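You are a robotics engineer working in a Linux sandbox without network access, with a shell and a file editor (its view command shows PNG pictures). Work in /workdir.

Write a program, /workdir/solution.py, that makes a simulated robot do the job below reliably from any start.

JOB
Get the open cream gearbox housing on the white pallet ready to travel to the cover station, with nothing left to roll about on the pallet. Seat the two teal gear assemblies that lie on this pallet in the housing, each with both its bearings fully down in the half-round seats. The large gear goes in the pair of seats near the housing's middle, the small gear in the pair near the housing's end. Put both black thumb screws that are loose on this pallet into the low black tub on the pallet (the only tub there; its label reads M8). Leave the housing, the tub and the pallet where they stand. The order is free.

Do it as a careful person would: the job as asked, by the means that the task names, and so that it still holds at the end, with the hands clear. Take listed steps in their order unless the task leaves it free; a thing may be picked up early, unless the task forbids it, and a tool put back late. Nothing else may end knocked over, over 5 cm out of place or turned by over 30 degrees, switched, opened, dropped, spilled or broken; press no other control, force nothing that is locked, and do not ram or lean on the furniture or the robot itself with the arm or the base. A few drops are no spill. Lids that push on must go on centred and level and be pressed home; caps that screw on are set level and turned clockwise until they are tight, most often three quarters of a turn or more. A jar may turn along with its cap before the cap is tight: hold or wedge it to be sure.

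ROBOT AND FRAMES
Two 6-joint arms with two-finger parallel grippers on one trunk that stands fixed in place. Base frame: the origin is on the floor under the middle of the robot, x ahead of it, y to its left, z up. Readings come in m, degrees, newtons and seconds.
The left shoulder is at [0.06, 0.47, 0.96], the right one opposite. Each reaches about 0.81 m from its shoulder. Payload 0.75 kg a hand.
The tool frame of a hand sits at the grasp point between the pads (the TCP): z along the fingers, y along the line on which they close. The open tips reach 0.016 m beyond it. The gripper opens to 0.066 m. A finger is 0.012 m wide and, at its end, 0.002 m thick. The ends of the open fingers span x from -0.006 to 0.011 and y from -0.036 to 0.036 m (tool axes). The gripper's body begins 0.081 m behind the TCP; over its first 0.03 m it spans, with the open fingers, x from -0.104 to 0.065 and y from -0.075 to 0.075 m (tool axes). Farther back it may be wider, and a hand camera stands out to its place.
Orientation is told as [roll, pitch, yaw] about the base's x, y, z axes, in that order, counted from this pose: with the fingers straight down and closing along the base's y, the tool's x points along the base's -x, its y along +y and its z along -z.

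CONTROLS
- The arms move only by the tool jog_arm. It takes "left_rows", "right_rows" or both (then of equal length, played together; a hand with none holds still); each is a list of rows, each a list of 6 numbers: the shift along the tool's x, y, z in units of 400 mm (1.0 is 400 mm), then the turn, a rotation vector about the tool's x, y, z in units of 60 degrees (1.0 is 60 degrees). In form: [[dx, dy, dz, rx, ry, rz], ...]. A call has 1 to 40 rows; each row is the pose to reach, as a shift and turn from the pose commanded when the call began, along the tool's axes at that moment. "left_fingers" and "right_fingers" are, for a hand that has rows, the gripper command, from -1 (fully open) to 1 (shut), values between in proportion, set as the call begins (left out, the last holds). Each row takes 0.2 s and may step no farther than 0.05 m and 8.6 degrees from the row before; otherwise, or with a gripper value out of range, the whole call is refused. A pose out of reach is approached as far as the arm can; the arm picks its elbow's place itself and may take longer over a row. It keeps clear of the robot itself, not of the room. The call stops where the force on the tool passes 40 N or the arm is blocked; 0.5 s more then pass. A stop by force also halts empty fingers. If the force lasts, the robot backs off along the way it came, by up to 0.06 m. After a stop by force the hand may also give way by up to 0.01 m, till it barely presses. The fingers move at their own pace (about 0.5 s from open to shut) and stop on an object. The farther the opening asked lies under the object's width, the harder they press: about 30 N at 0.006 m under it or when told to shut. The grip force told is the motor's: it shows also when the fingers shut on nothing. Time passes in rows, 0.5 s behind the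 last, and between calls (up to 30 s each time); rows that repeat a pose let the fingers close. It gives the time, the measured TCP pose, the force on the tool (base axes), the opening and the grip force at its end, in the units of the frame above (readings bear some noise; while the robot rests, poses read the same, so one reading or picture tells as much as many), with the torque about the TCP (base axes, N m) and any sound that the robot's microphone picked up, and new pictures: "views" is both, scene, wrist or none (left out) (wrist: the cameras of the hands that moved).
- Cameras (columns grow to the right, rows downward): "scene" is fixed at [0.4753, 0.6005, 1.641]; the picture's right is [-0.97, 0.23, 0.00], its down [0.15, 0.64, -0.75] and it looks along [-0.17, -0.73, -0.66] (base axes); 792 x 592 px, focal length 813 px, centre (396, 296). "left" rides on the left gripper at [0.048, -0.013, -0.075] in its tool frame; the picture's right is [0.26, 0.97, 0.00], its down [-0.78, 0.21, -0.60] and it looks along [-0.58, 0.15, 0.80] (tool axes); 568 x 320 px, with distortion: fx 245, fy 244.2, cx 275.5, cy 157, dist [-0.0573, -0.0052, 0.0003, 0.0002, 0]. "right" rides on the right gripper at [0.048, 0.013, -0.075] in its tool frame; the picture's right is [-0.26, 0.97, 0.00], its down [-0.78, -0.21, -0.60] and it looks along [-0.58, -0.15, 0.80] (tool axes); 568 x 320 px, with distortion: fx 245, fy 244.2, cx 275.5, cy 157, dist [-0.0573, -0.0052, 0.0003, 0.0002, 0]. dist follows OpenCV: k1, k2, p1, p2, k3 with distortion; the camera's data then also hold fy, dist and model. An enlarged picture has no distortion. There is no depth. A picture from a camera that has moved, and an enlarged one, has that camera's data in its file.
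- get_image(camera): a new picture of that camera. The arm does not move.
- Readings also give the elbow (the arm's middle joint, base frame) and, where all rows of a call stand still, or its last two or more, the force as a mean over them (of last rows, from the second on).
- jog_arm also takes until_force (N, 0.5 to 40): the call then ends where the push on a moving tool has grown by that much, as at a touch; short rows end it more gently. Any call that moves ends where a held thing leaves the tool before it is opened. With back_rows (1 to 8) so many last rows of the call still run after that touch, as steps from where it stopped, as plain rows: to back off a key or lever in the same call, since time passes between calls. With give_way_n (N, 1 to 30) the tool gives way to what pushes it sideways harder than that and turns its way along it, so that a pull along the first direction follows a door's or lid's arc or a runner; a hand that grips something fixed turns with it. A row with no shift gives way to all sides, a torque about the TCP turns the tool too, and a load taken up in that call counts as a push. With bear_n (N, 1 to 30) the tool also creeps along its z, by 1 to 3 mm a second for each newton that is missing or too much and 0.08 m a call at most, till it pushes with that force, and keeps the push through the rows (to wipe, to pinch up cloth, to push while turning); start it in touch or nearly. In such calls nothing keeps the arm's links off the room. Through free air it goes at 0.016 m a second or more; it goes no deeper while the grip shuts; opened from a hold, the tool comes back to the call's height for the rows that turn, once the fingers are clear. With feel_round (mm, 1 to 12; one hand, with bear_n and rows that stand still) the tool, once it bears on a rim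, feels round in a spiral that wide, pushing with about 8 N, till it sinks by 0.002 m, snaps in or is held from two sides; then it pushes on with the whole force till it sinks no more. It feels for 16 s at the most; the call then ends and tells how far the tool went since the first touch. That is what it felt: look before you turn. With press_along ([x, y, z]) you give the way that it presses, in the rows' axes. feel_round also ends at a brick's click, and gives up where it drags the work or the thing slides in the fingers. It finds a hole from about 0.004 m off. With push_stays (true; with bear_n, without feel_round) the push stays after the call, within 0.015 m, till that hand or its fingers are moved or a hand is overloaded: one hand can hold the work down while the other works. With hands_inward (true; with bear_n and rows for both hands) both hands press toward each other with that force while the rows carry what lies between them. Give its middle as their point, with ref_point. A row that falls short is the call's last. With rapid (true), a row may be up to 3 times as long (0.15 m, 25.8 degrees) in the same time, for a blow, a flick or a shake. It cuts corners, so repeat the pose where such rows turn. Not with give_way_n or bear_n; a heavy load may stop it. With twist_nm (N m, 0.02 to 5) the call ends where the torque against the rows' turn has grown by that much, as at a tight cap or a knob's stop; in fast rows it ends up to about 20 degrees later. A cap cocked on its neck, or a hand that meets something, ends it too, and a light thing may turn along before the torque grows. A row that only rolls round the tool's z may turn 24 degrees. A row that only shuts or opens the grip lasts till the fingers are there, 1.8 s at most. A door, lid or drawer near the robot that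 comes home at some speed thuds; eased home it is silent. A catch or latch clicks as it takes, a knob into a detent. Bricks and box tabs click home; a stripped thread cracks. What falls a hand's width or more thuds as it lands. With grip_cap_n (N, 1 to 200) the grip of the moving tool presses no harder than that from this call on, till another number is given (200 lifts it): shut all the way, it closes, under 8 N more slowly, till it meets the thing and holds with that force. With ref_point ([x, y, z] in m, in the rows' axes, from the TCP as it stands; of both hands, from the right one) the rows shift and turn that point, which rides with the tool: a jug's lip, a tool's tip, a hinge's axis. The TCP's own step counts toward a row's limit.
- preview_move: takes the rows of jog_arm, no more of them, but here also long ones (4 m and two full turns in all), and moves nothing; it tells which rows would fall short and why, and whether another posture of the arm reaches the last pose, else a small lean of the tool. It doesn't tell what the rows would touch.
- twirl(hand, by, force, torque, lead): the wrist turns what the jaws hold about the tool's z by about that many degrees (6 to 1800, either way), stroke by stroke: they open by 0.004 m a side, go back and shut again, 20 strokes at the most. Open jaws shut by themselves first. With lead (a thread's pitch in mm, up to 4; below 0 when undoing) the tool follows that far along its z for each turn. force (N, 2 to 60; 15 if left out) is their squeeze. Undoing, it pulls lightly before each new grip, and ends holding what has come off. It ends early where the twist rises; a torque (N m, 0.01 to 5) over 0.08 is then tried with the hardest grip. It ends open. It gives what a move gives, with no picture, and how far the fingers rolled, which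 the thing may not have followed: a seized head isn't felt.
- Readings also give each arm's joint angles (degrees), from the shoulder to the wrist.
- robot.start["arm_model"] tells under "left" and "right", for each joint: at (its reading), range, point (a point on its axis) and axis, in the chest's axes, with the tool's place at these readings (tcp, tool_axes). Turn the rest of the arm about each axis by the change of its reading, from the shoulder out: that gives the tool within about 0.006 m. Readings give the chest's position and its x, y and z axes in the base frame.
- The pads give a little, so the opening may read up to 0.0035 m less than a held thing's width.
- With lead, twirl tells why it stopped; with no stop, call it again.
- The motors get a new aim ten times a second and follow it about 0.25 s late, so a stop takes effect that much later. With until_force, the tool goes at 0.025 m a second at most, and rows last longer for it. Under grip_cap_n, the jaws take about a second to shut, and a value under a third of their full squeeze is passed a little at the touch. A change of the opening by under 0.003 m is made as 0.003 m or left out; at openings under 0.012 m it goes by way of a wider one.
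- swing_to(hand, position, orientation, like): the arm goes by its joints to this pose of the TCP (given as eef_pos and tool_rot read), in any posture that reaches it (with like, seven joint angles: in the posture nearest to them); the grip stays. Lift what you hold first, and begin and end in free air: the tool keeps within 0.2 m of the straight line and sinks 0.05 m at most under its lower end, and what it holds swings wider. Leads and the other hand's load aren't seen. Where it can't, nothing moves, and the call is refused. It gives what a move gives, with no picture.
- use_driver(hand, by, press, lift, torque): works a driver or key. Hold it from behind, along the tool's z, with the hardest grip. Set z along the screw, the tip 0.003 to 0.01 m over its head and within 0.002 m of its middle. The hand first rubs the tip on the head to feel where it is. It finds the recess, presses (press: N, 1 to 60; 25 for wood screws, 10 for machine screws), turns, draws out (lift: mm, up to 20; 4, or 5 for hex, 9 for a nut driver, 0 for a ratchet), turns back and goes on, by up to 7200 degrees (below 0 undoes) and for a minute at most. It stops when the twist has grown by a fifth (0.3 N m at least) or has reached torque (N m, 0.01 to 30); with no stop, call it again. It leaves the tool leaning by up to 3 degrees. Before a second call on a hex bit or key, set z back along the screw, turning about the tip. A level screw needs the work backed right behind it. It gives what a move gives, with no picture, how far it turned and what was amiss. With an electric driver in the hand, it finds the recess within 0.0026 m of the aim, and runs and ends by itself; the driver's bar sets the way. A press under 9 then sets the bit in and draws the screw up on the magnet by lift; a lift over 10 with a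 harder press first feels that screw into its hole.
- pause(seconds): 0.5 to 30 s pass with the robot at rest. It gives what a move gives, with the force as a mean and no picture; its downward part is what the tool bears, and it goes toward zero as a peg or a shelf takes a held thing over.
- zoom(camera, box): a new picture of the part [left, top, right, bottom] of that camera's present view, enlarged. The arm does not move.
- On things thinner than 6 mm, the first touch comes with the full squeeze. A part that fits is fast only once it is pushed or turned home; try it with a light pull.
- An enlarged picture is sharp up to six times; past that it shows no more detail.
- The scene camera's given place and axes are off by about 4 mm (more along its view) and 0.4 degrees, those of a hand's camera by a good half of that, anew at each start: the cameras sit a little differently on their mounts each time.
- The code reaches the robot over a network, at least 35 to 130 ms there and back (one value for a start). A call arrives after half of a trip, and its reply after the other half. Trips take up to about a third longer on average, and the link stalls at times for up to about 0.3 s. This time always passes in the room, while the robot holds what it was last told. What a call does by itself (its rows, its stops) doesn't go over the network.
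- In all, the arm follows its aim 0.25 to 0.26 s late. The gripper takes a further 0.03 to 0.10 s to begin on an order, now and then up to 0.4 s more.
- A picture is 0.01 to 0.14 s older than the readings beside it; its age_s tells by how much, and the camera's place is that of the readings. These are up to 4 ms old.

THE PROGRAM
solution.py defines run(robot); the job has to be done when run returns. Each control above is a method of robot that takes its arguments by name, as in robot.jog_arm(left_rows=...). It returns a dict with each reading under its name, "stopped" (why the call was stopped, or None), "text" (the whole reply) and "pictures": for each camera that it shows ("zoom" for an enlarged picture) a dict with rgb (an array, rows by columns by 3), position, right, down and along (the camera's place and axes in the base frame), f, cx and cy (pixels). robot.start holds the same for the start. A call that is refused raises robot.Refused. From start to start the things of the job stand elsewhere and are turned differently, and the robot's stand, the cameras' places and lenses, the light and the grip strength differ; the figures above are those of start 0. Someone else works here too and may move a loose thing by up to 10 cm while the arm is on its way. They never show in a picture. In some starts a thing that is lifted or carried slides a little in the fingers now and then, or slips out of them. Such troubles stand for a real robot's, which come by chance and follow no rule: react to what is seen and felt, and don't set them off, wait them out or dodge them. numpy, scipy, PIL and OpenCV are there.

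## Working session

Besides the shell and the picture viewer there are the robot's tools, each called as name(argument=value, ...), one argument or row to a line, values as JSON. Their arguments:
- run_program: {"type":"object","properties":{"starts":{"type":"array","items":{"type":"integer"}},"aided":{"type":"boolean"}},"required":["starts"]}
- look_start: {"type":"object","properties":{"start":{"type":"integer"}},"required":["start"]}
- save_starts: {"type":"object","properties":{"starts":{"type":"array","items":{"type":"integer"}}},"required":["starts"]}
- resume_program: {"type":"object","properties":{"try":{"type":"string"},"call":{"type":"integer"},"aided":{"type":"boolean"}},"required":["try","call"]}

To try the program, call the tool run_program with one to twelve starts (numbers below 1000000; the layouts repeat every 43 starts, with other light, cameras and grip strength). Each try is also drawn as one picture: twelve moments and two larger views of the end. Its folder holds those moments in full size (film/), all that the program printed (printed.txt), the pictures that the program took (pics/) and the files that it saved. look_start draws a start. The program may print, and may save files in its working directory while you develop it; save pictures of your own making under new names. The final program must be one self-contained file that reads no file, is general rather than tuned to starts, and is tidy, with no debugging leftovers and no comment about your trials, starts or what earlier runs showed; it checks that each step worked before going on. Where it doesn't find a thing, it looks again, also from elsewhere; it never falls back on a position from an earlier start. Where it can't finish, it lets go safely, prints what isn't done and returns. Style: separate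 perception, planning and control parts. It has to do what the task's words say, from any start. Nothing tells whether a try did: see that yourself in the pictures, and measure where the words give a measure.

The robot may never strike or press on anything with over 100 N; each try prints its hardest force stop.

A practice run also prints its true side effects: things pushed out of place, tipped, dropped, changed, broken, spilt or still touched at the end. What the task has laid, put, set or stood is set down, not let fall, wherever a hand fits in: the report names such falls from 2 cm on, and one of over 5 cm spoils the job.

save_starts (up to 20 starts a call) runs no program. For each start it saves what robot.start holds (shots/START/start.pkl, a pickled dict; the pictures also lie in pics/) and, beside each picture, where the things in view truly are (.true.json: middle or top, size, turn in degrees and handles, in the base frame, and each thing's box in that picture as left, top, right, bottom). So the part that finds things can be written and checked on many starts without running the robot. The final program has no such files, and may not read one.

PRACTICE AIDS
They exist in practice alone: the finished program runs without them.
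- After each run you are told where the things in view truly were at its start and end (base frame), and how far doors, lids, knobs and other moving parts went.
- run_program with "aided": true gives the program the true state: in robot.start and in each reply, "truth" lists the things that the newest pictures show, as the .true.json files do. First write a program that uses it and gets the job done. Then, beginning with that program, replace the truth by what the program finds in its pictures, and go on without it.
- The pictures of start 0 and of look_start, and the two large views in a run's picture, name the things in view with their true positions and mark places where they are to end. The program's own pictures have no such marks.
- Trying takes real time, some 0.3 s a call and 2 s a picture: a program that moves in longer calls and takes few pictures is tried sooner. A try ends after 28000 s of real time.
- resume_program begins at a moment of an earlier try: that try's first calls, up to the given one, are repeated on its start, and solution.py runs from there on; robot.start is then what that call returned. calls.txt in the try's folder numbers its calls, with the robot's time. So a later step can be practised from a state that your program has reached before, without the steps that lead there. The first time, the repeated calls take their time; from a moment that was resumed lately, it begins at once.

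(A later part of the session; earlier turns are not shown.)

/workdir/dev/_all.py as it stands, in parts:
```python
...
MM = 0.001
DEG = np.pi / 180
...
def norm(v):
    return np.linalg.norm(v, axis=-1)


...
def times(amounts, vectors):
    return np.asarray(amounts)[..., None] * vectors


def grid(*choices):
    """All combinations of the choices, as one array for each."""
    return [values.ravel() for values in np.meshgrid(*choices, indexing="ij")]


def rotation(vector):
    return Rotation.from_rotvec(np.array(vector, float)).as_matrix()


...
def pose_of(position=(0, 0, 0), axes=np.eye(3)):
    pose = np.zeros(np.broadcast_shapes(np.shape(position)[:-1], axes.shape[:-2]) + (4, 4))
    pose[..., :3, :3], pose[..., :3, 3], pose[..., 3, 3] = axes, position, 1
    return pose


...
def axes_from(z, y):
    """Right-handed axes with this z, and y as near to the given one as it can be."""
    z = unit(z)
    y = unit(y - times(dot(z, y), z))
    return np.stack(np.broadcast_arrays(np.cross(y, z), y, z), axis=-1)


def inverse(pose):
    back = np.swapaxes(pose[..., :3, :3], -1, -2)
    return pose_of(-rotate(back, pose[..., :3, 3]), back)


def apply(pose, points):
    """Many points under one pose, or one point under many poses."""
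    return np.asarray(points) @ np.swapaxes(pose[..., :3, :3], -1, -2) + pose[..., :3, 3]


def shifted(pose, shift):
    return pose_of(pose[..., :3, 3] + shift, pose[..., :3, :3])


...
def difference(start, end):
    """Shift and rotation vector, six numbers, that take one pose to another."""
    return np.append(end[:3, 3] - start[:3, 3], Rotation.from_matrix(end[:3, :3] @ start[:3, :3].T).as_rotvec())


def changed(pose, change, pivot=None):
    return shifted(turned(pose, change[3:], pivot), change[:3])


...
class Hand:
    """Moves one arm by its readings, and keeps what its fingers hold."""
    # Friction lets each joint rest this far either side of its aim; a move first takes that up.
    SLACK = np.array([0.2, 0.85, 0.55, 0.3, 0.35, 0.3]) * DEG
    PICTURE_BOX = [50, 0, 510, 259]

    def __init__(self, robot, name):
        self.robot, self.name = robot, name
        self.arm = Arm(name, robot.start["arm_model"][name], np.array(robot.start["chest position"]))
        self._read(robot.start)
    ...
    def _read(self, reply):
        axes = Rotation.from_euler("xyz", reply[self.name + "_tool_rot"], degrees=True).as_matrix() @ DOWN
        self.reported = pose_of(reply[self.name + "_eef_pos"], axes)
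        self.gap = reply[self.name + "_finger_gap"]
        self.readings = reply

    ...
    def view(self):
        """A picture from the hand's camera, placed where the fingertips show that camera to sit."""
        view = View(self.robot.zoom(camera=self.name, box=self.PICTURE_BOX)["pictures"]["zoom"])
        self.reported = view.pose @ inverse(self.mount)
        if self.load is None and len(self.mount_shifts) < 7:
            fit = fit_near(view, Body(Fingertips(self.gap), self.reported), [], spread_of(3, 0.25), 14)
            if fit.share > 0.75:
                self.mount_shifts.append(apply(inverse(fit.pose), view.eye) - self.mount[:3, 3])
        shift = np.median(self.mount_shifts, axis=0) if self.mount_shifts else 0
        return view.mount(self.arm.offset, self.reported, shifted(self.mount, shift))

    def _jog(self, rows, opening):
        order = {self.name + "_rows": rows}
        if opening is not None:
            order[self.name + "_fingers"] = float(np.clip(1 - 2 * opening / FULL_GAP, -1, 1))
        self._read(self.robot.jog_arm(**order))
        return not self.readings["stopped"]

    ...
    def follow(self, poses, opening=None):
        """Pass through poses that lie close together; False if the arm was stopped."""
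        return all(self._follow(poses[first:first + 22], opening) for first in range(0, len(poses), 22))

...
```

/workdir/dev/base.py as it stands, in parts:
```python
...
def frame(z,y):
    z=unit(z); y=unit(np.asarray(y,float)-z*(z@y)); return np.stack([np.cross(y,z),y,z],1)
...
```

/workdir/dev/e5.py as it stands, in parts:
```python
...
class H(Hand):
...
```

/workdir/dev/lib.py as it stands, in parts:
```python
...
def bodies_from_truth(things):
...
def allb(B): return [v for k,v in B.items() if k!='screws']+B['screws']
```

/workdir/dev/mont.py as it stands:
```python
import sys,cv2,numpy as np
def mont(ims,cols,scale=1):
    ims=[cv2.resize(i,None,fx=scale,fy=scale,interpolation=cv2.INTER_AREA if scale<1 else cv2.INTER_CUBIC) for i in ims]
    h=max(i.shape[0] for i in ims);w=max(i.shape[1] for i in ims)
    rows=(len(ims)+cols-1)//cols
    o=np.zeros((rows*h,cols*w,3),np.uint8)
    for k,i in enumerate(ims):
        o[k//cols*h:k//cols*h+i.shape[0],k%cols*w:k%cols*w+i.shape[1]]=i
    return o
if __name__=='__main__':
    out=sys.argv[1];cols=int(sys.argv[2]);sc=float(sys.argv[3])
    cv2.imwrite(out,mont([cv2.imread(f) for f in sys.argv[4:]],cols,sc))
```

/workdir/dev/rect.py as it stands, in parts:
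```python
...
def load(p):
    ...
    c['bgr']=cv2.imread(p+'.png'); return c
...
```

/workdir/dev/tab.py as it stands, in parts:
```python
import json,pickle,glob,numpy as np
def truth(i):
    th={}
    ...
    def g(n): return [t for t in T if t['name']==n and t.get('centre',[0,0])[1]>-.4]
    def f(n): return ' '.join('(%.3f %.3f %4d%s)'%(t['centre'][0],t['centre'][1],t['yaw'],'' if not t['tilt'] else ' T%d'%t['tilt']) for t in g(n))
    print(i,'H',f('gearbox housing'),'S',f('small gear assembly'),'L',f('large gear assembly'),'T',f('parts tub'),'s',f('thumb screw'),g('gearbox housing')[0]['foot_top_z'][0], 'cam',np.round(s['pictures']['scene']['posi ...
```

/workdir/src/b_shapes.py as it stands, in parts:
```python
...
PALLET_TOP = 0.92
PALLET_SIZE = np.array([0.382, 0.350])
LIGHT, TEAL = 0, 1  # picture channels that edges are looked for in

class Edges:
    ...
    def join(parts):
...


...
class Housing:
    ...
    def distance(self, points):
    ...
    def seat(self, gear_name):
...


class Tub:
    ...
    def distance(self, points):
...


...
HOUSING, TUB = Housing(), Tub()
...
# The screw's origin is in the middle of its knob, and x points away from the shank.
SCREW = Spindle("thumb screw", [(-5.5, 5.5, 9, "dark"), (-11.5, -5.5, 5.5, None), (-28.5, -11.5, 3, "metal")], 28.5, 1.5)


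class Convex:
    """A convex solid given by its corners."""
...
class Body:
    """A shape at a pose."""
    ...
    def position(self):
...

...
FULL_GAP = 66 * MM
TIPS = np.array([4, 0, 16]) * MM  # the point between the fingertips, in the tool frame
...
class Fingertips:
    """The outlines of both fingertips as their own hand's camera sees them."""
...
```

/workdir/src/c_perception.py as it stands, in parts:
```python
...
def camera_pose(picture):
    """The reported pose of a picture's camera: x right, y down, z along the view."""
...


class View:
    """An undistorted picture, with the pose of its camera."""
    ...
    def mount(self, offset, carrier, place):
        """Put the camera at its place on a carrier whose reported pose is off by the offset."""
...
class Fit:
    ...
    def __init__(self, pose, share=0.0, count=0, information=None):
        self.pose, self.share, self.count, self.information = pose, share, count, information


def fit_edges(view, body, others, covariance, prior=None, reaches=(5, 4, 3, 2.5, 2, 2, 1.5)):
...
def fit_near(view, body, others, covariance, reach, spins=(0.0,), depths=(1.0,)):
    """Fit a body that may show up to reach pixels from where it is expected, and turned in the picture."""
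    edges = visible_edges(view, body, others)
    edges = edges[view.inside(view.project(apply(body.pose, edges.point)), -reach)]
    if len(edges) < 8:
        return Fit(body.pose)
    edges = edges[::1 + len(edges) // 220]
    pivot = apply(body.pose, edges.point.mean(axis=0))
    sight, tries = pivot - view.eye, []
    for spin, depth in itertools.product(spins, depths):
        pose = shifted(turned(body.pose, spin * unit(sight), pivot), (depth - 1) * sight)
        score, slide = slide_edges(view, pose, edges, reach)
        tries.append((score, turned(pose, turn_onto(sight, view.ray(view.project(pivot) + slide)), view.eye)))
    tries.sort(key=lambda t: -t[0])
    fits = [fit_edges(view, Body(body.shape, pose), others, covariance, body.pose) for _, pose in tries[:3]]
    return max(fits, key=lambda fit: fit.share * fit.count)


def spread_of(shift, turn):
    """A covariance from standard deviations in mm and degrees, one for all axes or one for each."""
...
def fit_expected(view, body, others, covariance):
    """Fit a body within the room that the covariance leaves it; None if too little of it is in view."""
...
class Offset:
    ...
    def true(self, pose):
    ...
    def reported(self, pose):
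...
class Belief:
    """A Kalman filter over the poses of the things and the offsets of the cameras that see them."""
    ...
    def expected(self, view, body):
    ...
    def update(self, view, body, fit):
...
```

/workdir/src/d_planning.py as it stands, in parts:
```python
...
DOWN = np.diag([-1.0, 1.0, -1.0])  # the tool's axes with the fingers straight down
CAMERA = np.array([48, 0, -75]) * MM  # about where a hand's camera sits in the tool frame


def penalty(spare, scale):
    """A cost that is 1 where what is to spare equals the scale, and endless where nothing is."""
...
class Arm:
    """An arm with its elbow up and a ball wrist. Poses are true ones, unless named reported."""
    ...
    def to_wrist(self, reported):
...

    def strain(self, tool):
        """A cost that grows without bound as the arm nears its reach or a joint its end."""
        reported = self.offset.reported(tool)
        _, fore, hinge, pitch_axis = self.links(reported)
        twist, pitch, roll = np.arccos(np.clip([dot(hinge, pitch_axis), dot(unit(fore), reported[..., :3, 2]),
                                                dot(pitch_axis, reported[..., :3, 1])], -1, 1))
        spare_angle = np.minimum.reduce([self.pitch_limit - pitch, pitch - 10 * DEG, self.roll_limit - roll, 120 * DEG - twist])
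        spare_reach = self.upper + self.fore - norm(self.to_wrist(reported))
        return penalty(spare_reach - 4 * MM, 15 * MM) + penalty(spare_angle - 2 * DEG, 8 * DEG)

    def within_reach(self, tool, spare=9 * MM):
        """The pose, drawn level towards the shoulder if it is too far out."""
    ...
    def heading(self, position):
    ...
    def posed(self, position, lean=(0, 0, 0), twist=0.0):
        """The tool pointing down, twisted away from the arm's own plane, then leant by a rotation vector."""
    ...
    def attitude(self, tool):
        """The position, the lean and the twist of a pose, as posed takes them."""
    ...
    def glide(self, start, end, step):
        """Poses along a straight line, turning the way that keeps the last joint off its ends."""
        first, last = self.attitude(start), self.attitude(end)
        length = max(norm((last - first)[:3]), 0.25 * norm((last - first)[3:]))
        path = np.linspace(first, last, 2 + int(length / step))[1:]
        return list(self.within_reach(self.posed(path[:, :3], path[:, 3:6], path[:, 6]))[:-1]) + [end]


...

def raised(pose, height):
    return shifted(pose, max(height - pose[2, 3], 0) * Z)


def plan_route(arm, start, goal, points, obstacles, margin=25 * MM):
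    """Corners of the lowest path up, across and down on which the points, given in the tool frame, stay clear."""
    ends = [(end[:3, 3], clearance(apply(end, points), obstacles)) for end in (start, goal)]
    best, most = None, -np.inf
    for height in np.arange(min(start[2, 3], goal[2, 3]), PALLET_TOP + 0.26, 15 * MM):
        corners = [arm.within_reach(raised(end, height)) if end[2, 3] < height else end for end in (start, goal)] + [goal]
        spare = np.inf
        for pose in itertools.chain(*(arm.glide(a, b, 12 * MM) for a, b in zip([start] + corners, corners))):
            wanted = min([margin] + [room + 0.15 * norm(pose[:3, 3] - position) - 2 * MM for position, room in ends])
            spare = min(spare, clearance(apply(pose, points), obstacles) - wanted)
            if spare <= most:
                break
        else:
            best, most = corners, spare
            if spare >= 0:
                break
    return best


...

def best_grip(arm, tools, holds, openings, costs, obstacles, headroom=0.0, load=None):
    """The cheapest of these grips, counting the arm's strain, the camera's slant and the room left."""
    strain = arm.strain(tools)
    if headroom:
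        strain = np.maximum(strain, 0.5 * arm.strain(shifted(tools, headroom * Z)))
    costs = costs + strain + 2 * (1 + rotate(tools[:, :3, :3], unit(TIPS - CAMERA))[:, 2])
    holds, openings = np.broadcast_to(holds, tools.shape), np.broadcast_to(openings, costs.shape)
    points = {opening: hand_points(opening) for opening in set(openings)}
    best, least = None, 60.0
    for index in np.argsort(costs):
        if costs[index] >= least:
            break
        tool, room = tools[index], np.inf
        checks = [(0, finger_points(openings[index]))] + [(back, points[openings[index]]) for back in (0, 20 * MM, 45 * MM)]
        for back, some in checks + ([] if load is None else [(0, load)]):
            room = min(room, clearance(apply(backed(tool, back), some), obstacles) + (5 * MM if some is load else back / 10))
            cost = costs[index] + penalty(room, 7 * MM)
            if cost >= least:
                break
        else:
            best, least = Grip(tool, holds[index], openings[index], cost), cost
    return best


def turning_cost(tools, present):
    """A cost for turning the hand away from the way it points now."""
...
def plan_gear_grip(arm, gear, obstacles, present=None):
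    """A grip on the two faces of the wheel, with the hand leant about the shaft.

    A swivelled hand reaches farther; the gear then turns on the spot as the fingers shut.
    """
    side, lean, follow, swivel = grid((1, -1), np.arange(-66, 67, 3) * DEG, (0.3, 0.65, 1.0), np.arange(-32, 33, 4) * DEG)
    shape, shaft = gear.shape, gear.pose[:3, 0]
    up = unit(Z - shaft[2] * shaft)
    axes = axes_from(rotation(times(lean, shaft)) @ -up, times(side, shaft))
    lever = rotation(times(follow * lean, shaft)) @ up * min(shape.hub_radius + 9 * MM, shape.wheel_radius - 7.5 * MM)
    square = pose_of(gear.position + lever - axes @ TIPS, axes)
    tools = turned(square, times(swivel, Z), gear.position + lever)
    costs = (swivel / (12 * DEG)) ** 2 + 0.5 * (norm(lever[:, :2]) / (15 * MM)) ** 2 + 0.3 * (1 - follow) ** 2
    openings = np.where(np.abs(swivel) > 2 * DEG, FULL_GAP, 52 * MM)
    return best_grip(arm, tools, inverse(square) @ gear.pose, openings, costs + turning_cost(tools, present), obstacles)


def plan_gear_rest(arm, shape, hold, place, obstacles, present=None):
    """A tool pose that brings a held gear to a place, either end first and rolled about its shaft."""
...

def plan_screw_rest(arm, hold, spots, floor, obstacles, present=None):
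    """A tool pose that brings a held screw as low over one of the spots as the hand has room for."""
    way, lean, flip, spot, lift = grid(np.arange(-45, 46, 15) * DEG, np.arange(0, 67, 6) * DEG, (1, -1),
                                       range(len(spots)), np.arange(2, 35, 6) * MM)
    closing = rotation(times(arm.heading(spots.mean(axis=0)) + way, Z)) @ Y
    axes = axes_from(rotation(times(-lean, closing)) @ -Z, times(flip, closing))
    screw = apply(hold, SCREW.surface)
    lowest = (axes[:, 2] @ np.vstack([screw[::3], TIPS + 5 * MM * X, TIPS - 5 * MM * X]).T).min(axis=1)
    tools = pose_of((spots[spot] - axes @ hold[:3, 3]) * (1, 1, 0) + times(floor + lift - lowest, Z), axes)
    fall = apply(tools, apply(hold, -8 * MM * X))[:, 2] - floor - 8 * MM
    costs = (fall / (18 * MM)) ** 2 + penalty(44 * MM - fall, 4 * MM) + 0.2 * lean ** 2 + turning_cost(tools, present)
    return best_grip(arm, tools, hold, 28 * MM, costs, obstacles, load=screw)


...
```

```bash
cd /workdir && cat dev/t7.py; cat runs/008_start4/printed.txt | head -20; grep -n "stopped\|force" runs/008_start4/calls.txt | head -5; head -5 runs/008_start4/calls.txt | cut -c1-200; python - <<'E'
import json
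print(json.load(open('/workdir/runs/008_start4/pics/007_zoom.json')))
import glob
f=sorted(glob.glob('/workdir/runs/008_start4/pics/*zoom.json'))[3]; print(json.load(open(f)))
import cv2; print(cv2.imread(f[:-4]+'png').shape)
E
cd runs/008_start4; python ../../dev/mont.py ../../dev/m1.png 3 0.6 v05.jpg v06.jpg v07.jpg v13.jpg v14.jpg v15.jpg
```

```text
from lib import *
for s in(4,7):
  st,out=pickle.load(open(f'runs/009_start{s}/log.pkl','rb'))
  for h,log in out.items():
    K=Arm(h,st['arm_model'][h],np.array(st['chest position']))
    for tag,a,T,b,f,stop,n in log:
        up,fo,hi,_=K.links(b); Jw=np.cross([Z,hi,hi],[up+fo,up+fo,fo])
        lag=np.linalg.solve(K.jacobian(b),difference(b,T))/DEG
        sp=lambda p:1000*(.6059-norm(K.to_wrist(p)))
        if (s,h) in((4,'left'),(7,'right')) or stop or tag in('slow','fast'): print(s,h[0],tag,n,'spare %3d->%3d aim %3d'%(sp(a),sp(b),sp(T)),'|F| %2d'%norm(f),'tau',(Jw@f).round(1),'lag',lag.round(1),(stop or '')[:30],(stop or '')[110:])
1 5.1 s jog_arm
2 6.7 s jog_arm
3 11.6 s jog_arm
4 13.0 s jog_arm
5 13.1 s zoom
{'position': [0.4276, -0.4983, 1.7275], 'right': [0.9652, 0.2613, 0.0], 'down': [0.2067, -0.7633, -0.6121], 'along': [-0.16, 0.5908, -0.7908], 'f': 988.6, 'cx': 310.6, 'cy': 232.2, 'age_s': 0.099}
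{'position': [0.3096, 0.0006, 1.0402], 'right': [-0.0453, -0.9936, -0.1034], 'down': [-0.9831, 0.026, 0.1815], 'along': [-0.1777, 0.1099, -0.9779], 'f': 270.0, 'cx': 277.2, 'cy': 195.8, 'age_s': 0.117}
(319, 568, 3)
```

View /workdir/dev/m1.png

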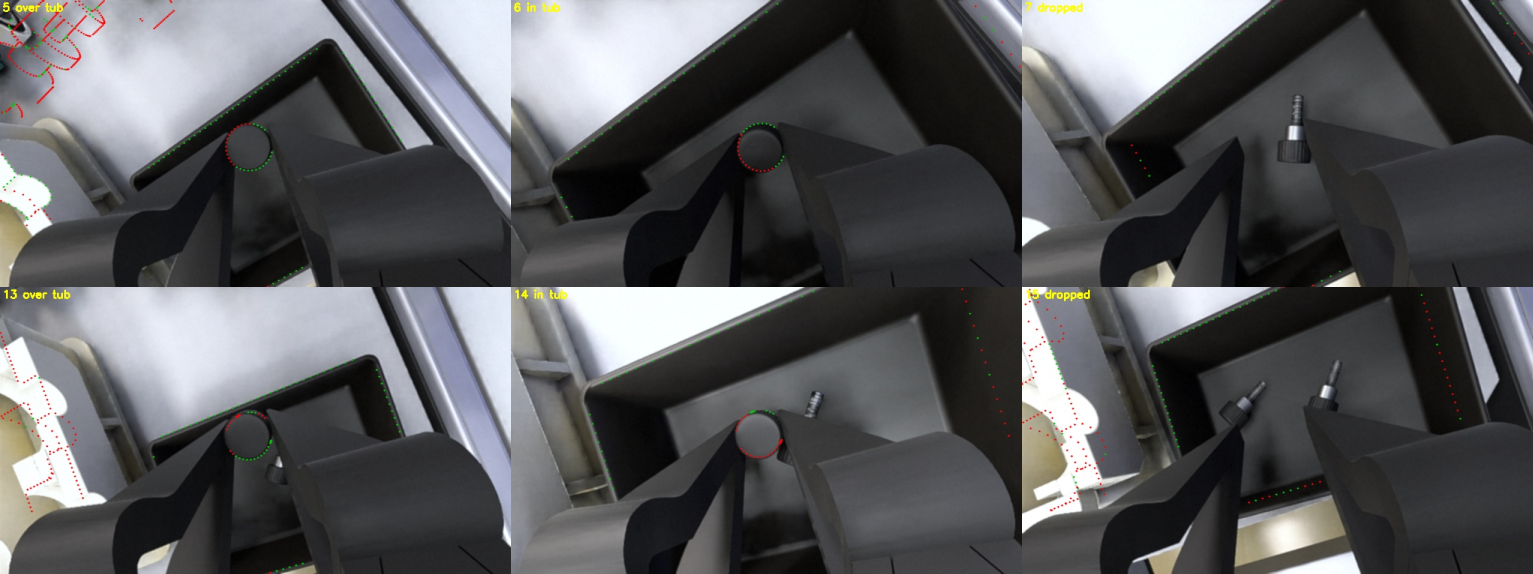

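```bash
cd /workdir && python dev/mont.py dev/m1.png 3 0.9 shots/4/pics/000_left.png shots/4/pics/000_right.png shots/15/pics/000_left.png shots/15/pics/000_right.png shots/2/pics/000_left.png shots/2/pics/000_right.png
```

```text
(no output)
```

View /workdir/dev/m1.png

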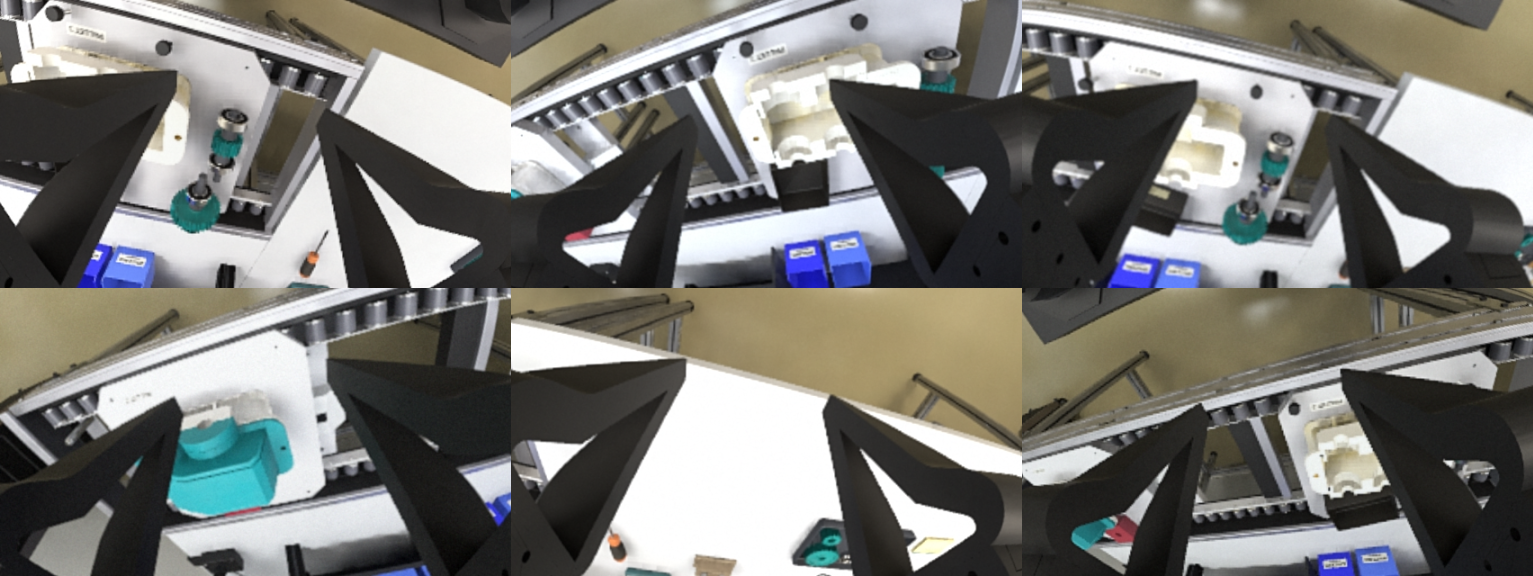

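```bash
cd /workdir && cat > src/e_control.py <<'E'


# ======================================================================================
# Control
# ======================================================================================

class Setback(Exception):
    """A step did not work out. The job takes stock and goes on from there."""


class Friction:
    """How far beyond its goal each joint must be aimed, turning back or forth; learnt while moving."""
    LIMITS = np.array([[-0.45, -3.2, -1.8, -0.7, -1.6, -0.7], [0.45, 1.0, 1.3, 0.7, 0.6, 0.7]]) * DEG

    def __init__(self):
        self.needed = np.array([[-0.15, -1.5, -0.7, -0.3, -0.5, -0.3], [0.15, 0.5, 0.5, 0.3, 0.1, 0.3]]) * DEG
        self.forget()

    def forget(self):
        self.lag = self.lead = self.run = np.zeros(6)

    def advance(self, turns):
        """The lead to give the joints after they are asked to turn by this much more."""
        missing = np.where(turns > 0, self.needed[1], self.needed[0]) - self.lead
        most = np.where(missing * turns > 0, 8, 0.3) * np.abs(turns)
        self.lead = self.lead + np.clip(missing, -most, most)
        self.run = np.where(self.run * turns > 0, self.run, 0) + turns
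        return self.lead

    def learn(self, short):
        """Take note of how far the joints came to rest short of their goal."""
        way, asked = np.sign(self.run), np.abs(self.run)
        moved = asked - short * way
        dragged, stuck = (moved > 0.25 * DEG) & (asked > 0.4 * DEG), (moved < 0.35 * asked) & (asked > 0.08 * DEG)
        self.lag = np.clip(self.lead + short, *self.LIMITS)
        self.needed[(way > 0)[dragged].astype(int), dragged] = self.lag[dragged]
        self.lead, self.run = self.lag + 0.15 * DEG * way * stuck, np.zeros(6)


class Hand:
    """Moves one arm by its readings, and keeps what its fingers hold."""
    PICTURE_BOX = [50, 0, 510, 259]
    ROWS = 24

    def __init__(self, robot, name):
        self.robot, self.name = robot, name
        self.arm = Arm(name, robot.start["arm_model"][name], np.array(robot.start["chest position"]))
        self.friction = Friction()
        self._read(robot.start)
        self.mount = inverse(self.reported) @ camera_pose(robot.start["pictures"][name])
        self.mount_shifts = []
        self.load = None  # the held body, its pose being in the tool frame

    def _read(self, reply):
        axes = Rotation.from_euler("xyz", reply[self.name + "_tool_rot"], degrees=True).as_matrix() @ DOWN
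        self.reported = pose_of(reply[self.name + "_eef_pos"], axes)
        self.gap = reply[self.name + "_finger_gap"]

    @property
    def tool(self):
        return self.arm.offset.true(self.reported)

    @property
    def held(self):
        return Body(self.load.shape, self.tool @ self.load.pose)

    def view(self):
        """A picture from the hand's camera, placed where the fingertips show that camera to sit."""
        view = View(self.robot.zoom(camera=self.name, box=self.PICTURE_BOX)["pictures"]["zoom"])
        self.reported = view.pose @ inverse(self.mount)
        if self.load is None and len(self.mount_shifts) < 7:
            fit = fit_near(view, Body(Fingertips(self.gap), self.reported), [], spread_of(3, 0.25), 14)
            if fit.share > 0.75:
                self.mount_shifts.append(apply(inverse(fit.pose), view.eye) - self.mount[:3, 3])
        shift = np.median(self.mount_shifts, axis=0) if self.mount_shifts else 0
        return view.mount(self.arm.offset, self.reported, shifted(self.mount, shift))

    def _jog(self, origin, aims, opening):
        """Pass the arm's aim from the origin through these poses; False if the arm was stopped."""
        steps = np.reshape([difference(origin, aim) for aim in aims], (-1, 2, 3))
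        order = {self.name + "_rows": (steps @ origin[:3, :3] / [[0.4], [60 * DEG]]).reshape(-1, 6).tolist()}
        if opening is not None:
            order[self.name + "_fingers"] = float(np.clip(1 - 2 * opening / FULL_GAP, -1, 1))
        reply = self.robot.jog_arm(**order)
        self._read(reply)
        if reply["stopped"]:
            self.friction.forget()
        if self.load and self.gap < 2 * MM:
            name, self.load = self.load.shape.name, None
            raise Setback(f"the {name} has slipped out of the fingers")
        return not reply["stopped"]

    def set_fingers(self, opening):
        self._jog(self.reported, [self.reported], opening)

    def _follow(self, poses, opening):
        """Pass through poses that lie close together; False if the arm was stopped."""
        previous = self.reported
        aims = [changed(previous, self.arm.jacobian(previous) @ self.friction.lag)]
        for pose in map(self.arm.offset.reported, poses):
            jacobian = self.arm.jacobian(pose)
            lead = self.friction.advance(np.linalg.solve(jacobian, difference(previous, pose)))
            step = difference(aims[-1], changed(pose, jacobian @ lead))
            count = 1 + int(max(norm(step[:3]) / 0.045, norm(step[3:]) / (7.5 * DEG)))
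            aims += [changed(aims[-1], step * (index + 1) / count) for index in range(count)]
            previous = pose
        aims += aims[-1:] * (len(aims) > 4)
        for first in range(1, len(aims), self.ROWS):
            if not self._jog(aims[first - 1], aims[first:first + self.ROWS], opening):
                return False
        self.friction.learn(np.linalg.solve(jacobian, difference(self.reported, previous)))
        return True

    def go(self, corners, step=8 * MM, opening=None):
        """Move along straight lines. Near full stretch friction reads as force, so a stop there is passed over."""
        path = [pose for start, end in zip([self.tool] + corners, corners) for pose in self.arm.glide(start, end, step)]
        for _ in range(8):
            if self._follow(path, opening):
                return
            if self.arm.spare(self.tool) > 45 * MM:
                break
            ahead = min(1 + np.argmin([norm(difference(self.tool, pose) * [1, 1, 1, 0.25, 0.25, 0.25]) for pose in path]), len(path) - 1)
            path = self.arm.glide(self.tool, path[ahead], step) + path[ahead + 1:]
        raise Setback(f"the {self.name} hand was stopped on its way")

    def miss(self, goal):
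        """How far the fingertips are from where they would be at the goal."""
        return apply(goal, TIPS) - apply(self.tool, TIPS)

    def settle(self, goal, tolerance, tries=4):
        """Correct until the fingertips are within the tolerance, in mm for each base axis, of their goal."""
        for attempt in range(tries + 1):
            if np.all(np.abs(self.miss(goal)) < np.array(tolerance) * MM) and norm(difference(self.tool, goal)[3:]) < 1.5 * DEG:
                return True
            if attempt < tries:
                self.go([goal])
        return False

    def rise(self, height):
        goal = self.arm.within_reach(shifted(self.tool, height * Z))
        self.settle(goal, (5, 5, 4), 3)
E
python - <<'E'
import re
p='/workdir/src/d_planning.py'; s=open(p).read()
s=s.replace('''    def strain(self, tool):
        """A cost''','''    def spare(self, tool):
        """How much farther the arm could stretch."""
        return self.upper + self.fore - norm(self.to_wrist(self.offset.reported(tool)))

    def strain(self, tool):
        """A cost''')
s=s.replace('''        spare_reach = self.upper + self.fore - norm(self.to_wrist(reported))
        return penalty(spare_reach - 4 * MM, 15 * MM)''','''        return penalty(self.spare(tool) - 4 * MM, 20 * MM)''')
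s=s.replace('''        return list(self.within_reach(self.posed(path[:, :3], path[:, 3:6], path[:, 6]))[:-1]) + [end]''',
'''        spare = np.clip(min(self.spare(start), self.spare(end)), 7 * MM, EASY_REACH) - MM
        return list(self.within_reach(self.posed(path[:, :3], path[:, 3:6], path[:, 6]), spare)[:-1]) + [end]

    def raised(self, tool, rise):
        """The pose higher up, and drawn in as it rises if it is near full stretch."""
        if rise <= 0:
            return tool
        return self.within_reach(shifted(tool, rise * Z), np.clip(self.spare(tool) + 0.3 * (rise - 30 * MM), 9 * MM, EASY_REACH))''')
s=s.replace('''CAMERA = np.array([48, 0, -75]) * MM  # about where a hand's camera sits in the tool frame
''','''CAMERA = np.array([48, 0, -75]) * MM  # about where a hand's camera sits in the tool frame
EASY_REACH = 28 * MM  # with this much reach to spare the arm moves freely
''')
s=s.replace('''def raised(pose, height):
    return shifted(pose, max(height - pose[2, 3], 0) * Z)


''','')
s=s.replace('''[arm.within_reach(raised(end, height)) if end[2, 3] < height else end for end in (start, goal)] + [goal]''','''[arm.raised(end, height - end[2, 3]) for end in (start, goal)] + [goal]''')
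i=s.index('def plan_screw_rest')
s=s[:i]+'''def plan_screw_rest(arm, hold, spots, obstacles, present=None):
    """A tool pose that brings a held screw as low over one of the spots as the hand has room for."""
    way, lean, flip, spot, lift = grid(np.arange(-45, 46, 15) * DEG, np.arange(0, 67, 6) * DEG, (1, -1),
                                       range(len(spots)), np.arange(3, 35, 6) * MM)
    closing = rotation(times(arm.heading(spots.mean(axis=0)) + way, Z)) @ Y
    axes = axes_from(rotation(times(-lean, closing)) @ -Z, times(flip, closing))
    screw = apply(hold, SCREW.surface)
    lowest = (axes[:, 2] @ np.vstack([screw[::3], TIPS + 5 * MM * X, TIPS - 5 * MM * X]).T).min(axis=1)
    tools = pose_of(spots[spot] - (axes @ hold[:3, 3]) * (1, 1, 0) + times(lift - lowest, Z), axes)
    fall = apply(tools, apply(hold, -8 * MM * X))[:, 2] - spots[spot, 2] - 8 * MM
    costs = (fall / (18 * MM)) ** 2 + penalty(44 * MM - fall, 4 * MM) + 0.2 * lean ** 2 + turning_cost(tools, present)
    return best_grip(arm, tools, hold, 28 * MM, costs, obstacles, headroom=15 * MM, load=screw, wanted_room=11 * MM)


def plan_grip(arm, body, obstacles, present=None):
    return (plan_screw_grip if body.shape is SCREW else plan_gear_grip)(arm, body, obstacles, present)


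class Berth:
    """A pose for a gear to rest in, given in the frame of the body that the hand sights it by."""

    def __init__(self, anchor, local):
        self.anchor, self.local = anchor, local

    @property
    def pose(self):
        return self.anchor.pose @ self.local

    def plan(self, arm, shape, hold, obstacles, present=None):
        return plan_gear_rest(arm, shape, hold, self.pose, obstacles, present)

    def outcome(self, rest):
        return self.pose

    def bearing_misses(self, gear_pose):
        """Where the two bearings are, from where they would be in the berth, in its frame."""
        bearings = apply(inverse(self.pose) @ gear_pose, BEARINGS)
        return bearings - BEARINGS * np.sign(bearings[1, 0] - bearings[0, 0])

    def holds(self, gear_pose, tolerance=(4, 3, 2.5)):
        return bool(np.all(np.abs(self.bearing_misses(gear_pose)) < np.array(tolerance) * MM))


class Floor:
    """Spots for a screw to be set down on, given in the frame of the body that the hand sights them by."""

    def __init__(self, anchor, local):
        self.anchor, self.local = anchor, local

    def plan(self, arm, shape, hold, obstacles, present=None):
        return plan_screw_rest(arm, hold, apply(self.anchor.pose, self.local), obstacles, present)

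    def outcome(self, rest):
        level = apply(self.anchor.pose, self.local)[:, 2].mean()
        return pose_of((rest.tool @ rest.hold)[:3, 3] * (1, 1, 0) + (level + SCREW.rest_height) * Z, UPRIGHT)


def seat_of(housing, shape):
    return Berth(housing, pose_of(HOUSING.seat(shape.name)))


def floor_of(tub):
    x, y = grid(np.arange(-45, 46, 15) * MM, np.arange(-26, 27, 13) * MM)
    return Floor(tub, np.stack([x, y, np.full_like(x, TUB.floor)], axis=1))


def place_of(body, anchor):
    """The place that a body is in now, for putting it back."""
    if body.shape is SCREW:
        return Floor(anchor, apply(inverse(anchor.pose), [[*body.position[:2], PALLET_TOP]]))
    return Berth(anchor, inverse(anchor.pose) @ body.pose)


def free_spots(things, anchor, landmarks):
    """Places for a screw on the pallet: clear of the things, and between landmarks known to be on it."""
    x, y = grid(*(np.arange(low, high, 25 * MM) for low, high in zip(landmarks.min(axis=0), landmarks.max(axis=0))))
    planes = ConvexHull(landmarks).equations
    spots = np.stack([x, y, np.full_like(x, PALLET_TOP)], axis=1)
    spots = spots[(spots[:, :2] @ planes[:, :2].T + planes[:, 2]).max(axis=1) < -20 * MM]
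    room = np.min([body.distance(spots + rise * Z) for body in things for rise in (10 * MM, 45 * MM, 70 * MM)], axis=0)
    return [Floor(anchor, apply(inverse(anchor.pose), [spot])) for spot in spots[room > 24 * MM]]


class Transfer:
    """One arm taking a body to a place."""

    def __init__(self, arm, body, place, obstacles):
        self.arm, self.body, self.place = arm, body, place
        grip = plan_grip(arm, body, obstacles)
        self.rest = grip and place.plan(arm, body.shape, grip.hold, obstacles)
        self.cost = grip.cost + self.rest.cost if self.rest else np.inf


def plan_transfer(arms, body, place, stopovers, obstacles):
    """The next transfer on the body's cheapest way to the place, if need be by a stopover for the other arm."""
    best = min((Transfer(arm, body, place, obstacles) for arm in arms), key=lambda transfer: transfer.cost)
    for (first, second), stopover in itertools.product(itertools.permutations(arms), stopovers):
        if best.cost < RELAY_COST + 4:
            break
        transfer = Transfer(first, body, stopover, obstacles)
        transfer.cost += RELAY_COST
        if transfer.cost < best.cost:
            transfer.cost += Transfer(second, Body(body.shape, stopover.outcome(transfer.rest)), place, obstacles).cost
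            best = min(best, transfer, key=lambda transfer: transfer.cost)
    return best
'''
s=s.replace('''EASY_REACH = 28 * MM  # with this much reach to spare the arm moves freely
''','''EASY_REACH = 28 * MM  # with this much reach to spare the arm moves freely
RELAY_COST = 12.0  # what it counts against a plan to hand a thing on by setting it down
''')
s=s.replace('''def best_grip(arm, tools, holds, openings, costs, obstacles, headroom=0.0, load=None):''','''def best_grip(arm, tools, holds, openings, costs, obstacles, headroom=0.0, load=None, wanted_room=7 * MM):''')
s=s.replace('penalty(room, 7 * MM)','penalty(room, wanted_room)')
s=s.replace('''openings, costs + turning_cost(tools, present), obstacles)''','''openings, costs + turning_cost(tools, present), obstacles,
                     headroom=28 * MM * (gear.position[2] > PALLET_TOP + 60 * MM))''')
open(p,'w').write(s)
p='/workdir/src/b_shapes.py'; s=open(p).read()
s=s.replace('''(-28.5, -11.5, 3, "metal")], 28.5, 1.5)
''','''(-28.5, -11.5, 3, "metal")], 28.5, 1.5)
UPRIGHT = rotation(-90 * DEG * Y)  # the axes of a screw that stands on its shank
BEARINGS = np.array([[-44, 0, 0], [44, 0, 0]]) * MM  # their middles in a gear's frame
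''')
s=s.replace("PALLET_SIZE = np.array([0.382, 0.350])\n","")
open(p,'w').write(s)
p='/workdir/src/c_perception.py'; s=open(p).read()
s=s.replace('''        self.pose, self.share, self.count, self.information = pose, share, count, information
''','''        self.pose, self.share, self.count, self.information = pose, share, count, information
        self.evidence = count * (share - 0.5)
''')
s=s.replace("return max(fits, key=lambda fit: fit.share * fit.count)","return max(fits, key=lambda fit: fit.share * fit.count)")
s+='''

def convincing(fit, body, covariance):
    """Whether a fit rests on enough matching edges, and lies within the room that the covariance leaves."""
    if fit is None or fit.evidence < 8:
        return False
    change = difference(body.pose, fit.pose)
    return change @ np.linalg.solve(covariance, change) < 30


class World:
    """The things on the pallet, as far as they are known."""

    def __init__(self):
        self.belief, self.things = Belief(), []

    def add(self, body, covariance):
        self.things.append(body)
        self.belief.add(body, covariance)

    def remove(self, body):
        self.things.remove(body)
        self.belief.remove(body)

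    def all(self, shape):
        return [body for body in self.things if body.shape is shape]

    def one(self, shape):
        return next(iter(self.all(shape)), None)

    def others(self, body):
        return [other for other in self.things if other is not body]

    def observe(self, view, screens):
        """Learn from the things that the view shows about where they are expected, the clearest first; returns them."""
        seen, pending = [], self.things
        while True:
            spreads = {body: self.belief.expected(view, body) for body in pending}
            fits = {body: fit_expected(view, body, screens + self.others(body), spreads[body]) for body in pending}
            good = [body for body in pending if convincing(fits[body], body, spreads[body])]
            if not good:
                return seen
            seen.append(max(good, key=lambda body: fits[body].evidence))
            self.belief.update(view, seen[-1], fits[seen[-1]])
            pending = [body for body in pending if fits[body] and body not in seen]
'''
open(p,'w').write(s)
E
cat > dev/t5.py <<'E'
from lib import *
from tab import truth
def arms_of(i):
    st=pickle.load(open(f'/workdir/shots/{i}/start.pkl','rb'))
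    return [Arm(h,st['arm_model'][h],np.array(st['chest position'])) for h in('left','right')]
def desc(a,g):
    if g is None: return '   --   '
    t=a.attitude(g.tool); return '%4.1f l%2d t%4d r%2d z%2d'%(g.cost,norm(t[3:6])/DEG,t[6]/DEG,1000*a.spare(g.tool),1000*((g.tool@g.hold)[2,3]-.92))
if __name__=='__main__':
  for i in map(int,sys.argv[1:]):
    B=bodies_from_truth(truth(i)); A=arms_of(i); t0=time.time(); H=B['housing']; out=[]
    marks=np.array([b.position[:2] for b in allb(B)])
    for s in B['screws']:
        obs=[b for b in allb(B) if b is not s]; sp=free_spots(obs,H,marks)
        t=plan_transfer(A,s,floor_of(B['tub']),sp,obs)
        out.append('s %s%s %4.1f %s'%(t.arm.name[0],'R' if t.place in sp else ' ',t.cost,desc(t.arm,t.rest)))
    obs=[H,B['tub']]
    for n,m in(('small','large'),('large','small')):
        st=[seat_of(H,B[m].shape)]*(n=='small')
        t=plan_transfer(A,B[n],seat_of(H,B[n].shape),st,obs+[B[m]])
        u=plan_transfer(A,B[m],seat_of(H,B[m].shape),[],obs+[Body(B[n].shape,seat_of(H,B[n].shape).pose)])
        out.append('%s %s%s %4.1f %4.1f'%(n[0].upper(),t.arm.name[0],'R' if t.place in st else ' ',t.cost,u.cost))
    print(i,' | '.join(out),'%.0fs'%(time.time()-t0),len(sp),flush=True)
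E
cd dev; (python t5.py 0 1 2 3 4 5 6 7 8 9 10 11 12 13 14 15 > /tmp/a.txt &  sleep 2; python t5.py 16 17 18 19 20 21 22 23 24 25 26 27 28 29 30 31 > /tmp/b.txt; wait); cat /tmp/a.txt /tmp/b.txt
```

```text
0 s r   3.8  3.5 l41 t-151 r36 z39 | s r   4.0  3.8 l41 t-151 r27 z38 | S l   1.3  1.1 | L l   1.1  1.5 5s 5
1 s r   3.8  3.4 l42 t-163 r41 z40 | s r   3.7  3.5 l36 t-148 r26 z39 | S l   1.3  1.1 | L l   1.1  1.5 7s 4
2 s r  10.5  9.4 l54 t-163 r19 z58 | s r  11.4 11.2 l54 t-163 r20 z54 | S lR 15.0  6.6 | L l   6.6  inf 2s 9
3 s r   9.7  9.2 l53 t-162 r36 z58 | s r   9.3  9.1 l48 t-162 r20 z56 | S l   5.4  2.1 | L l   2.1 53.3 3s 19
4 s r   3.0  2.7 l29 t-150 r38 z40 | s r   2.9  2.7 l29 t-136 r31 z40 | S l   1.3  1.1 | L l   1.1  1.5 4s 11
5 s r   4.5  2.7 l23 t-149 r48 z39 | s r   2.8  2.6 l23 t-149 r48 z40 | S l   1.3  1.1 | L l   1.1  1.5 4s 11
6 s l   7.7  7.5 l41 t -14 r24 z45 | s l   8.4  7.8 l42 t 150 r29 z58 | S l   1.2  1.8 | L l   1.8  1.4 6s 0
7 s r   2.7  2.4 l29 t-135 r48 z40 | s r   2.6  2.4 l29 t-135 r48 z40 | S l   1.3  1.1 | L l   1.1  1.5 3s 12
8 s r   3.2  2.7 l42 t-150 r51 z40 | s r   2.9  2.7 l29 t-151 r34 z40 | S l   1.3  1.1 | L l   1.1  1.5 4s 10
9 s r   6.9  6.6 l48 t-150 r25 z51 | s r   7.4  7.2 l48 t-164 r30 z55 | S l   1.3  1.1 | L l   1.1  1.5 9s 1
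10 s r   3.5  2.9 l24 t   0 r30 z27 | s r   3.2  3.0 l29 t   0 r36 z31 | S l   0.9  1.5 | L l   1.5  0.9 4s 20
11 s r   4.2  4.0 l36 t-164 r37 z40 | s r   4.1  3.9 l36 t-164 r35 z45 | S l   0.8  1.4 | L l   1.4  0.8 5s 4
12 s l   5.9  5.7 l48 t 164 r31 z50 | s r   4.9  4.6 l42 t-164 r34 z46 | S l   0.9  0.8 | L l   0.8  1.2 5s 13
13 s r   3.4  2.9 l42 t-165 r40 z40 | s r   3.2  2.9 l36 t-166 r36 z40 | S l   1.0  0.9 | L l   0.9  1.2 5s 7
14 s r   3.6  3.0 l41 t-151 r39 z40 | s r   3.2  3.0 l41 t-151 r39 z38 | S l   1.3  1.1 | L l   1.1  1.5 5s 6
15 s l   8.5  8.3 l48 t  -1 r20 z48 | s l   9.2  8.2 l53 t 163 r33 z58 | S l   0.7  1.3 | L l   1.3  0.8 3s 16
16 s r   4.9  4.3 l42 t-164 r37 z46 | s r   4.8  4.7 l36 t-163 r25 z45 | S l   1.3  1.1 | L l   1.1  1.5 8s 2
17 s r   7.6  4.8 l41 t   0 r22 z40 | s r   5.6  5.4 l41 t -13 r24 z33 | S l   1.2  1.8 | L l   1.8  1.4 4s 9
18 s l   3.2  3.0 l29 t 150 r31 z40 | s l   3.3  3.0 l29 t 150 r31 z40 | S l   0.8  0.7 | L l   0.7  1.0 5s 4
19 s r   3.3  2.6 l24 t -14 r28 z24 | s r   2.9  2.7 l29 t-133 r37 z40 | S l   1.3  1.1 | L l   1.1  1.5 3s 15
20 s r   8.4  8.0 l54 t-164 r23 z56 | s r   8.6  8.4 l54 t-164 r23 z54 | S l   1.2  1.8 | L l   1.8  1.4 4s 5
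21 s l   7.5  7.3 l48 t -13 r23 z42 | s l  10.1  6.1 l48 t -13 r22 z45 | S l   1.2  1.8 | L l   1.8  1.4 5s 4
22 s r   7.6  3.5 l36 t-163 r28 z40 | s r   3.7  3.5 l36 t-163 r30 z34 | S l   1.2  1.1 | L l   1.1  1.5 4s 10
23 s r   4.5  4.0 l36 t-164 r34 z40 | s r   4.3  4.1 l36 t  15 r29 z34 | S l   1.3  1.1 | L l   1.1  1.5 9s 1
24 s r   5.1  4.0 l41 t-164 r28 z40 | s r   4.2  4.0 l35 t   1 r33 z34 | S l   1.3  1.1 | L l   1.1  1.5 6s 5
25 s r   9.2  5.7 l48 t   0 r27 z46 | s r   5.3  5.1 l42 t-164 r27 z45 | S l   1.2  1.8 | L l   1.8  1.4 3s 12
26 s l   4.3  4.1 l42 t 165 r31 z39 | s l   4.3  4.1 l42 t 165 r31 z38 | S l   0.7  1.3 | L l   1.3  0.8 4s 5
27 s r   3.2  2.9 l24 t-148 r34 z40 | s r   3.0  2.9 l24 t-148 r34 z40 | S l   1.3  1.1 | L l   1.1  1.5 4s 12
28 s r  10.7  7.5 l48 t  14 r21 z46 | s r   7.3  7.1 l48 t-165 r27 z50 | S l   1.2  1.8 | L l   1.8  1.4 4s 6
29 s l   4.8  4.6 l36 t 166 r30 z45 | s l   4.8  4.5 l36 t 166 r30 z46 | S l   1.0  0.9 | L l   0.9  1.2 7s 3
30 s l   inf    --    | s r   3.3  3.1 l36 t 163 r39 z40 | S l   1.0  1.8 | L l   1.8  1.2 9s 18
31 s r   4.2  3.6 l41 t-164 r28 z40 | s r   3.7  3.5 l41 t-164 r28 z38 | S l   1.3  1.1 | L l   1.1  1.5 7s 2
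```

```bash
cd /workdir/dev && cat > t9.py <<'E'
from t5 import *
i=30
B=bodies_from_truth(truth(i)); A=arms_of(i); H=B['housing']; s=B['screws'][0]
obs=[b for b in allb(B) if b is not s]
print([ (a.name,desc(a,plan_grip(a,s,obs))) for a in A])
marks=np.array([[.34,-.12],[.34,.2],[.7,.2],[.7,-.12]])
for sp in free_spots(obs,H,marks):
    p=apply(H.pose,sp.local)[0]
    t=Transfer(A[0],s,sp,obs)
    up=Body(SCREW,pose_of(p+[0,0,.0285],UPRIGHT))
    g=plan_grip(A[1],up,obs)
    print(p[:2],desc(A[0],t.rest),'|',desc(A[1],g))
E
python t9.py
```

```text
[('left', ' 0.7 l45 t-147 r248 z28'), ('right', '   --   ')]
[0.36 0.15]  1.8 l11 t -14 r162 z25 |  3.3 l59 t -34 r41 z28
[0.36 0.18]  1.8 l12 t -44 r167 z25 |  4.3 l65 t -35 r26 z28
[0.39 0.18]  2.0 l24 t  15 r205 z20 |    --   
[ 0.49 -0.1 ]    --    |  2.8 l39 t-150 r127 z28
[0.52 0.  ]    --    |    --   
[0.52 0.03]    --    |    --   
[0.52 0.05]    --    |    --   
[0.52 0.08] 52.4 l18 t 134 r13 z52 |    --   
[0.52 0.1 ]  7.4 l12 t-149 r21 z51 |    --   
[0.52 0.13]  4.9 l12 t-134 r30 z45 |    --   
[0.54 0.  ]  9.8 l48 t -45 r17 z42 |    --   
[0.54 0.03]  6.5 l41 t -45 r22 z36 | 30.7 l45 t  34 r11 z28
[0.54 0.05]  4.5 l35 t 134 r27 z43 |    --   
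[0.54 0.08]  4.1 l29 t 134 r28 z42 |    --   
[0.54 0.1 ]  3.7 l24 t 149 r44 z41 |    --   
[0.57 0.  ]  8.2 l48 t -30 r28 z42 |    --   
[0.57 0.03]  6.6 l41 t -30 r27 z42 |    --   
[0.57 0.05]  3.1 l29 t 164 r28 z36 |    --   
[0.57 0.08]  5.3 l29 t 149 r27 z48 |    --   
[0.57 0.1 ]  8.4 l29 t-149 r39 z54 |    --   
[0.59 0.  ]  7.4 l42 t 164 r16 z43 |    --   
[0.59 0.03]  5.5 l35 t   0 r17 z18 |    --   
[0.59 0.05]  5.4 l36 t   0 r27 z36 |    --   
[0.59 0.08]  6.8 l36 t 164 r40 z49 |    --   
[0.62 0.  ]  8.1 l48 t   0 r18 z36 |    --   
[0.62 0.03] 10.0 l48 t   0 r31 z42 |    --   
[0.62 0.05]  5.2 l41 t  15 r25 z30 |    --   
[0.62 0.08]    --    |    --   
[ 0.64 -0.02]  9.2 l59 t   0 r17 z30 |    --   
[0.64 0.  ] 13.4 l54 t   0 r15 z42 |    --   
[0.64 0.03]  9.8 l54 t  15 r23 z42 |    --   
[0.64 0.05] 12.0 l53 t  30 r17 z42 |    --   
[0.64 0.08]    --    |    --   
[ 0.67 -0.02] 28.4 l65 t   0 r10 z43 |    --   
[0.67 0.  ] 36.7 l65 t  15 r16 z43 |    --   
[0.67 0.03]    --    |    --   
[0.67 0.05] 19.3 l59 t  30 r11 z36 |    --   
[0.67 0.08]    --    |    --   
```

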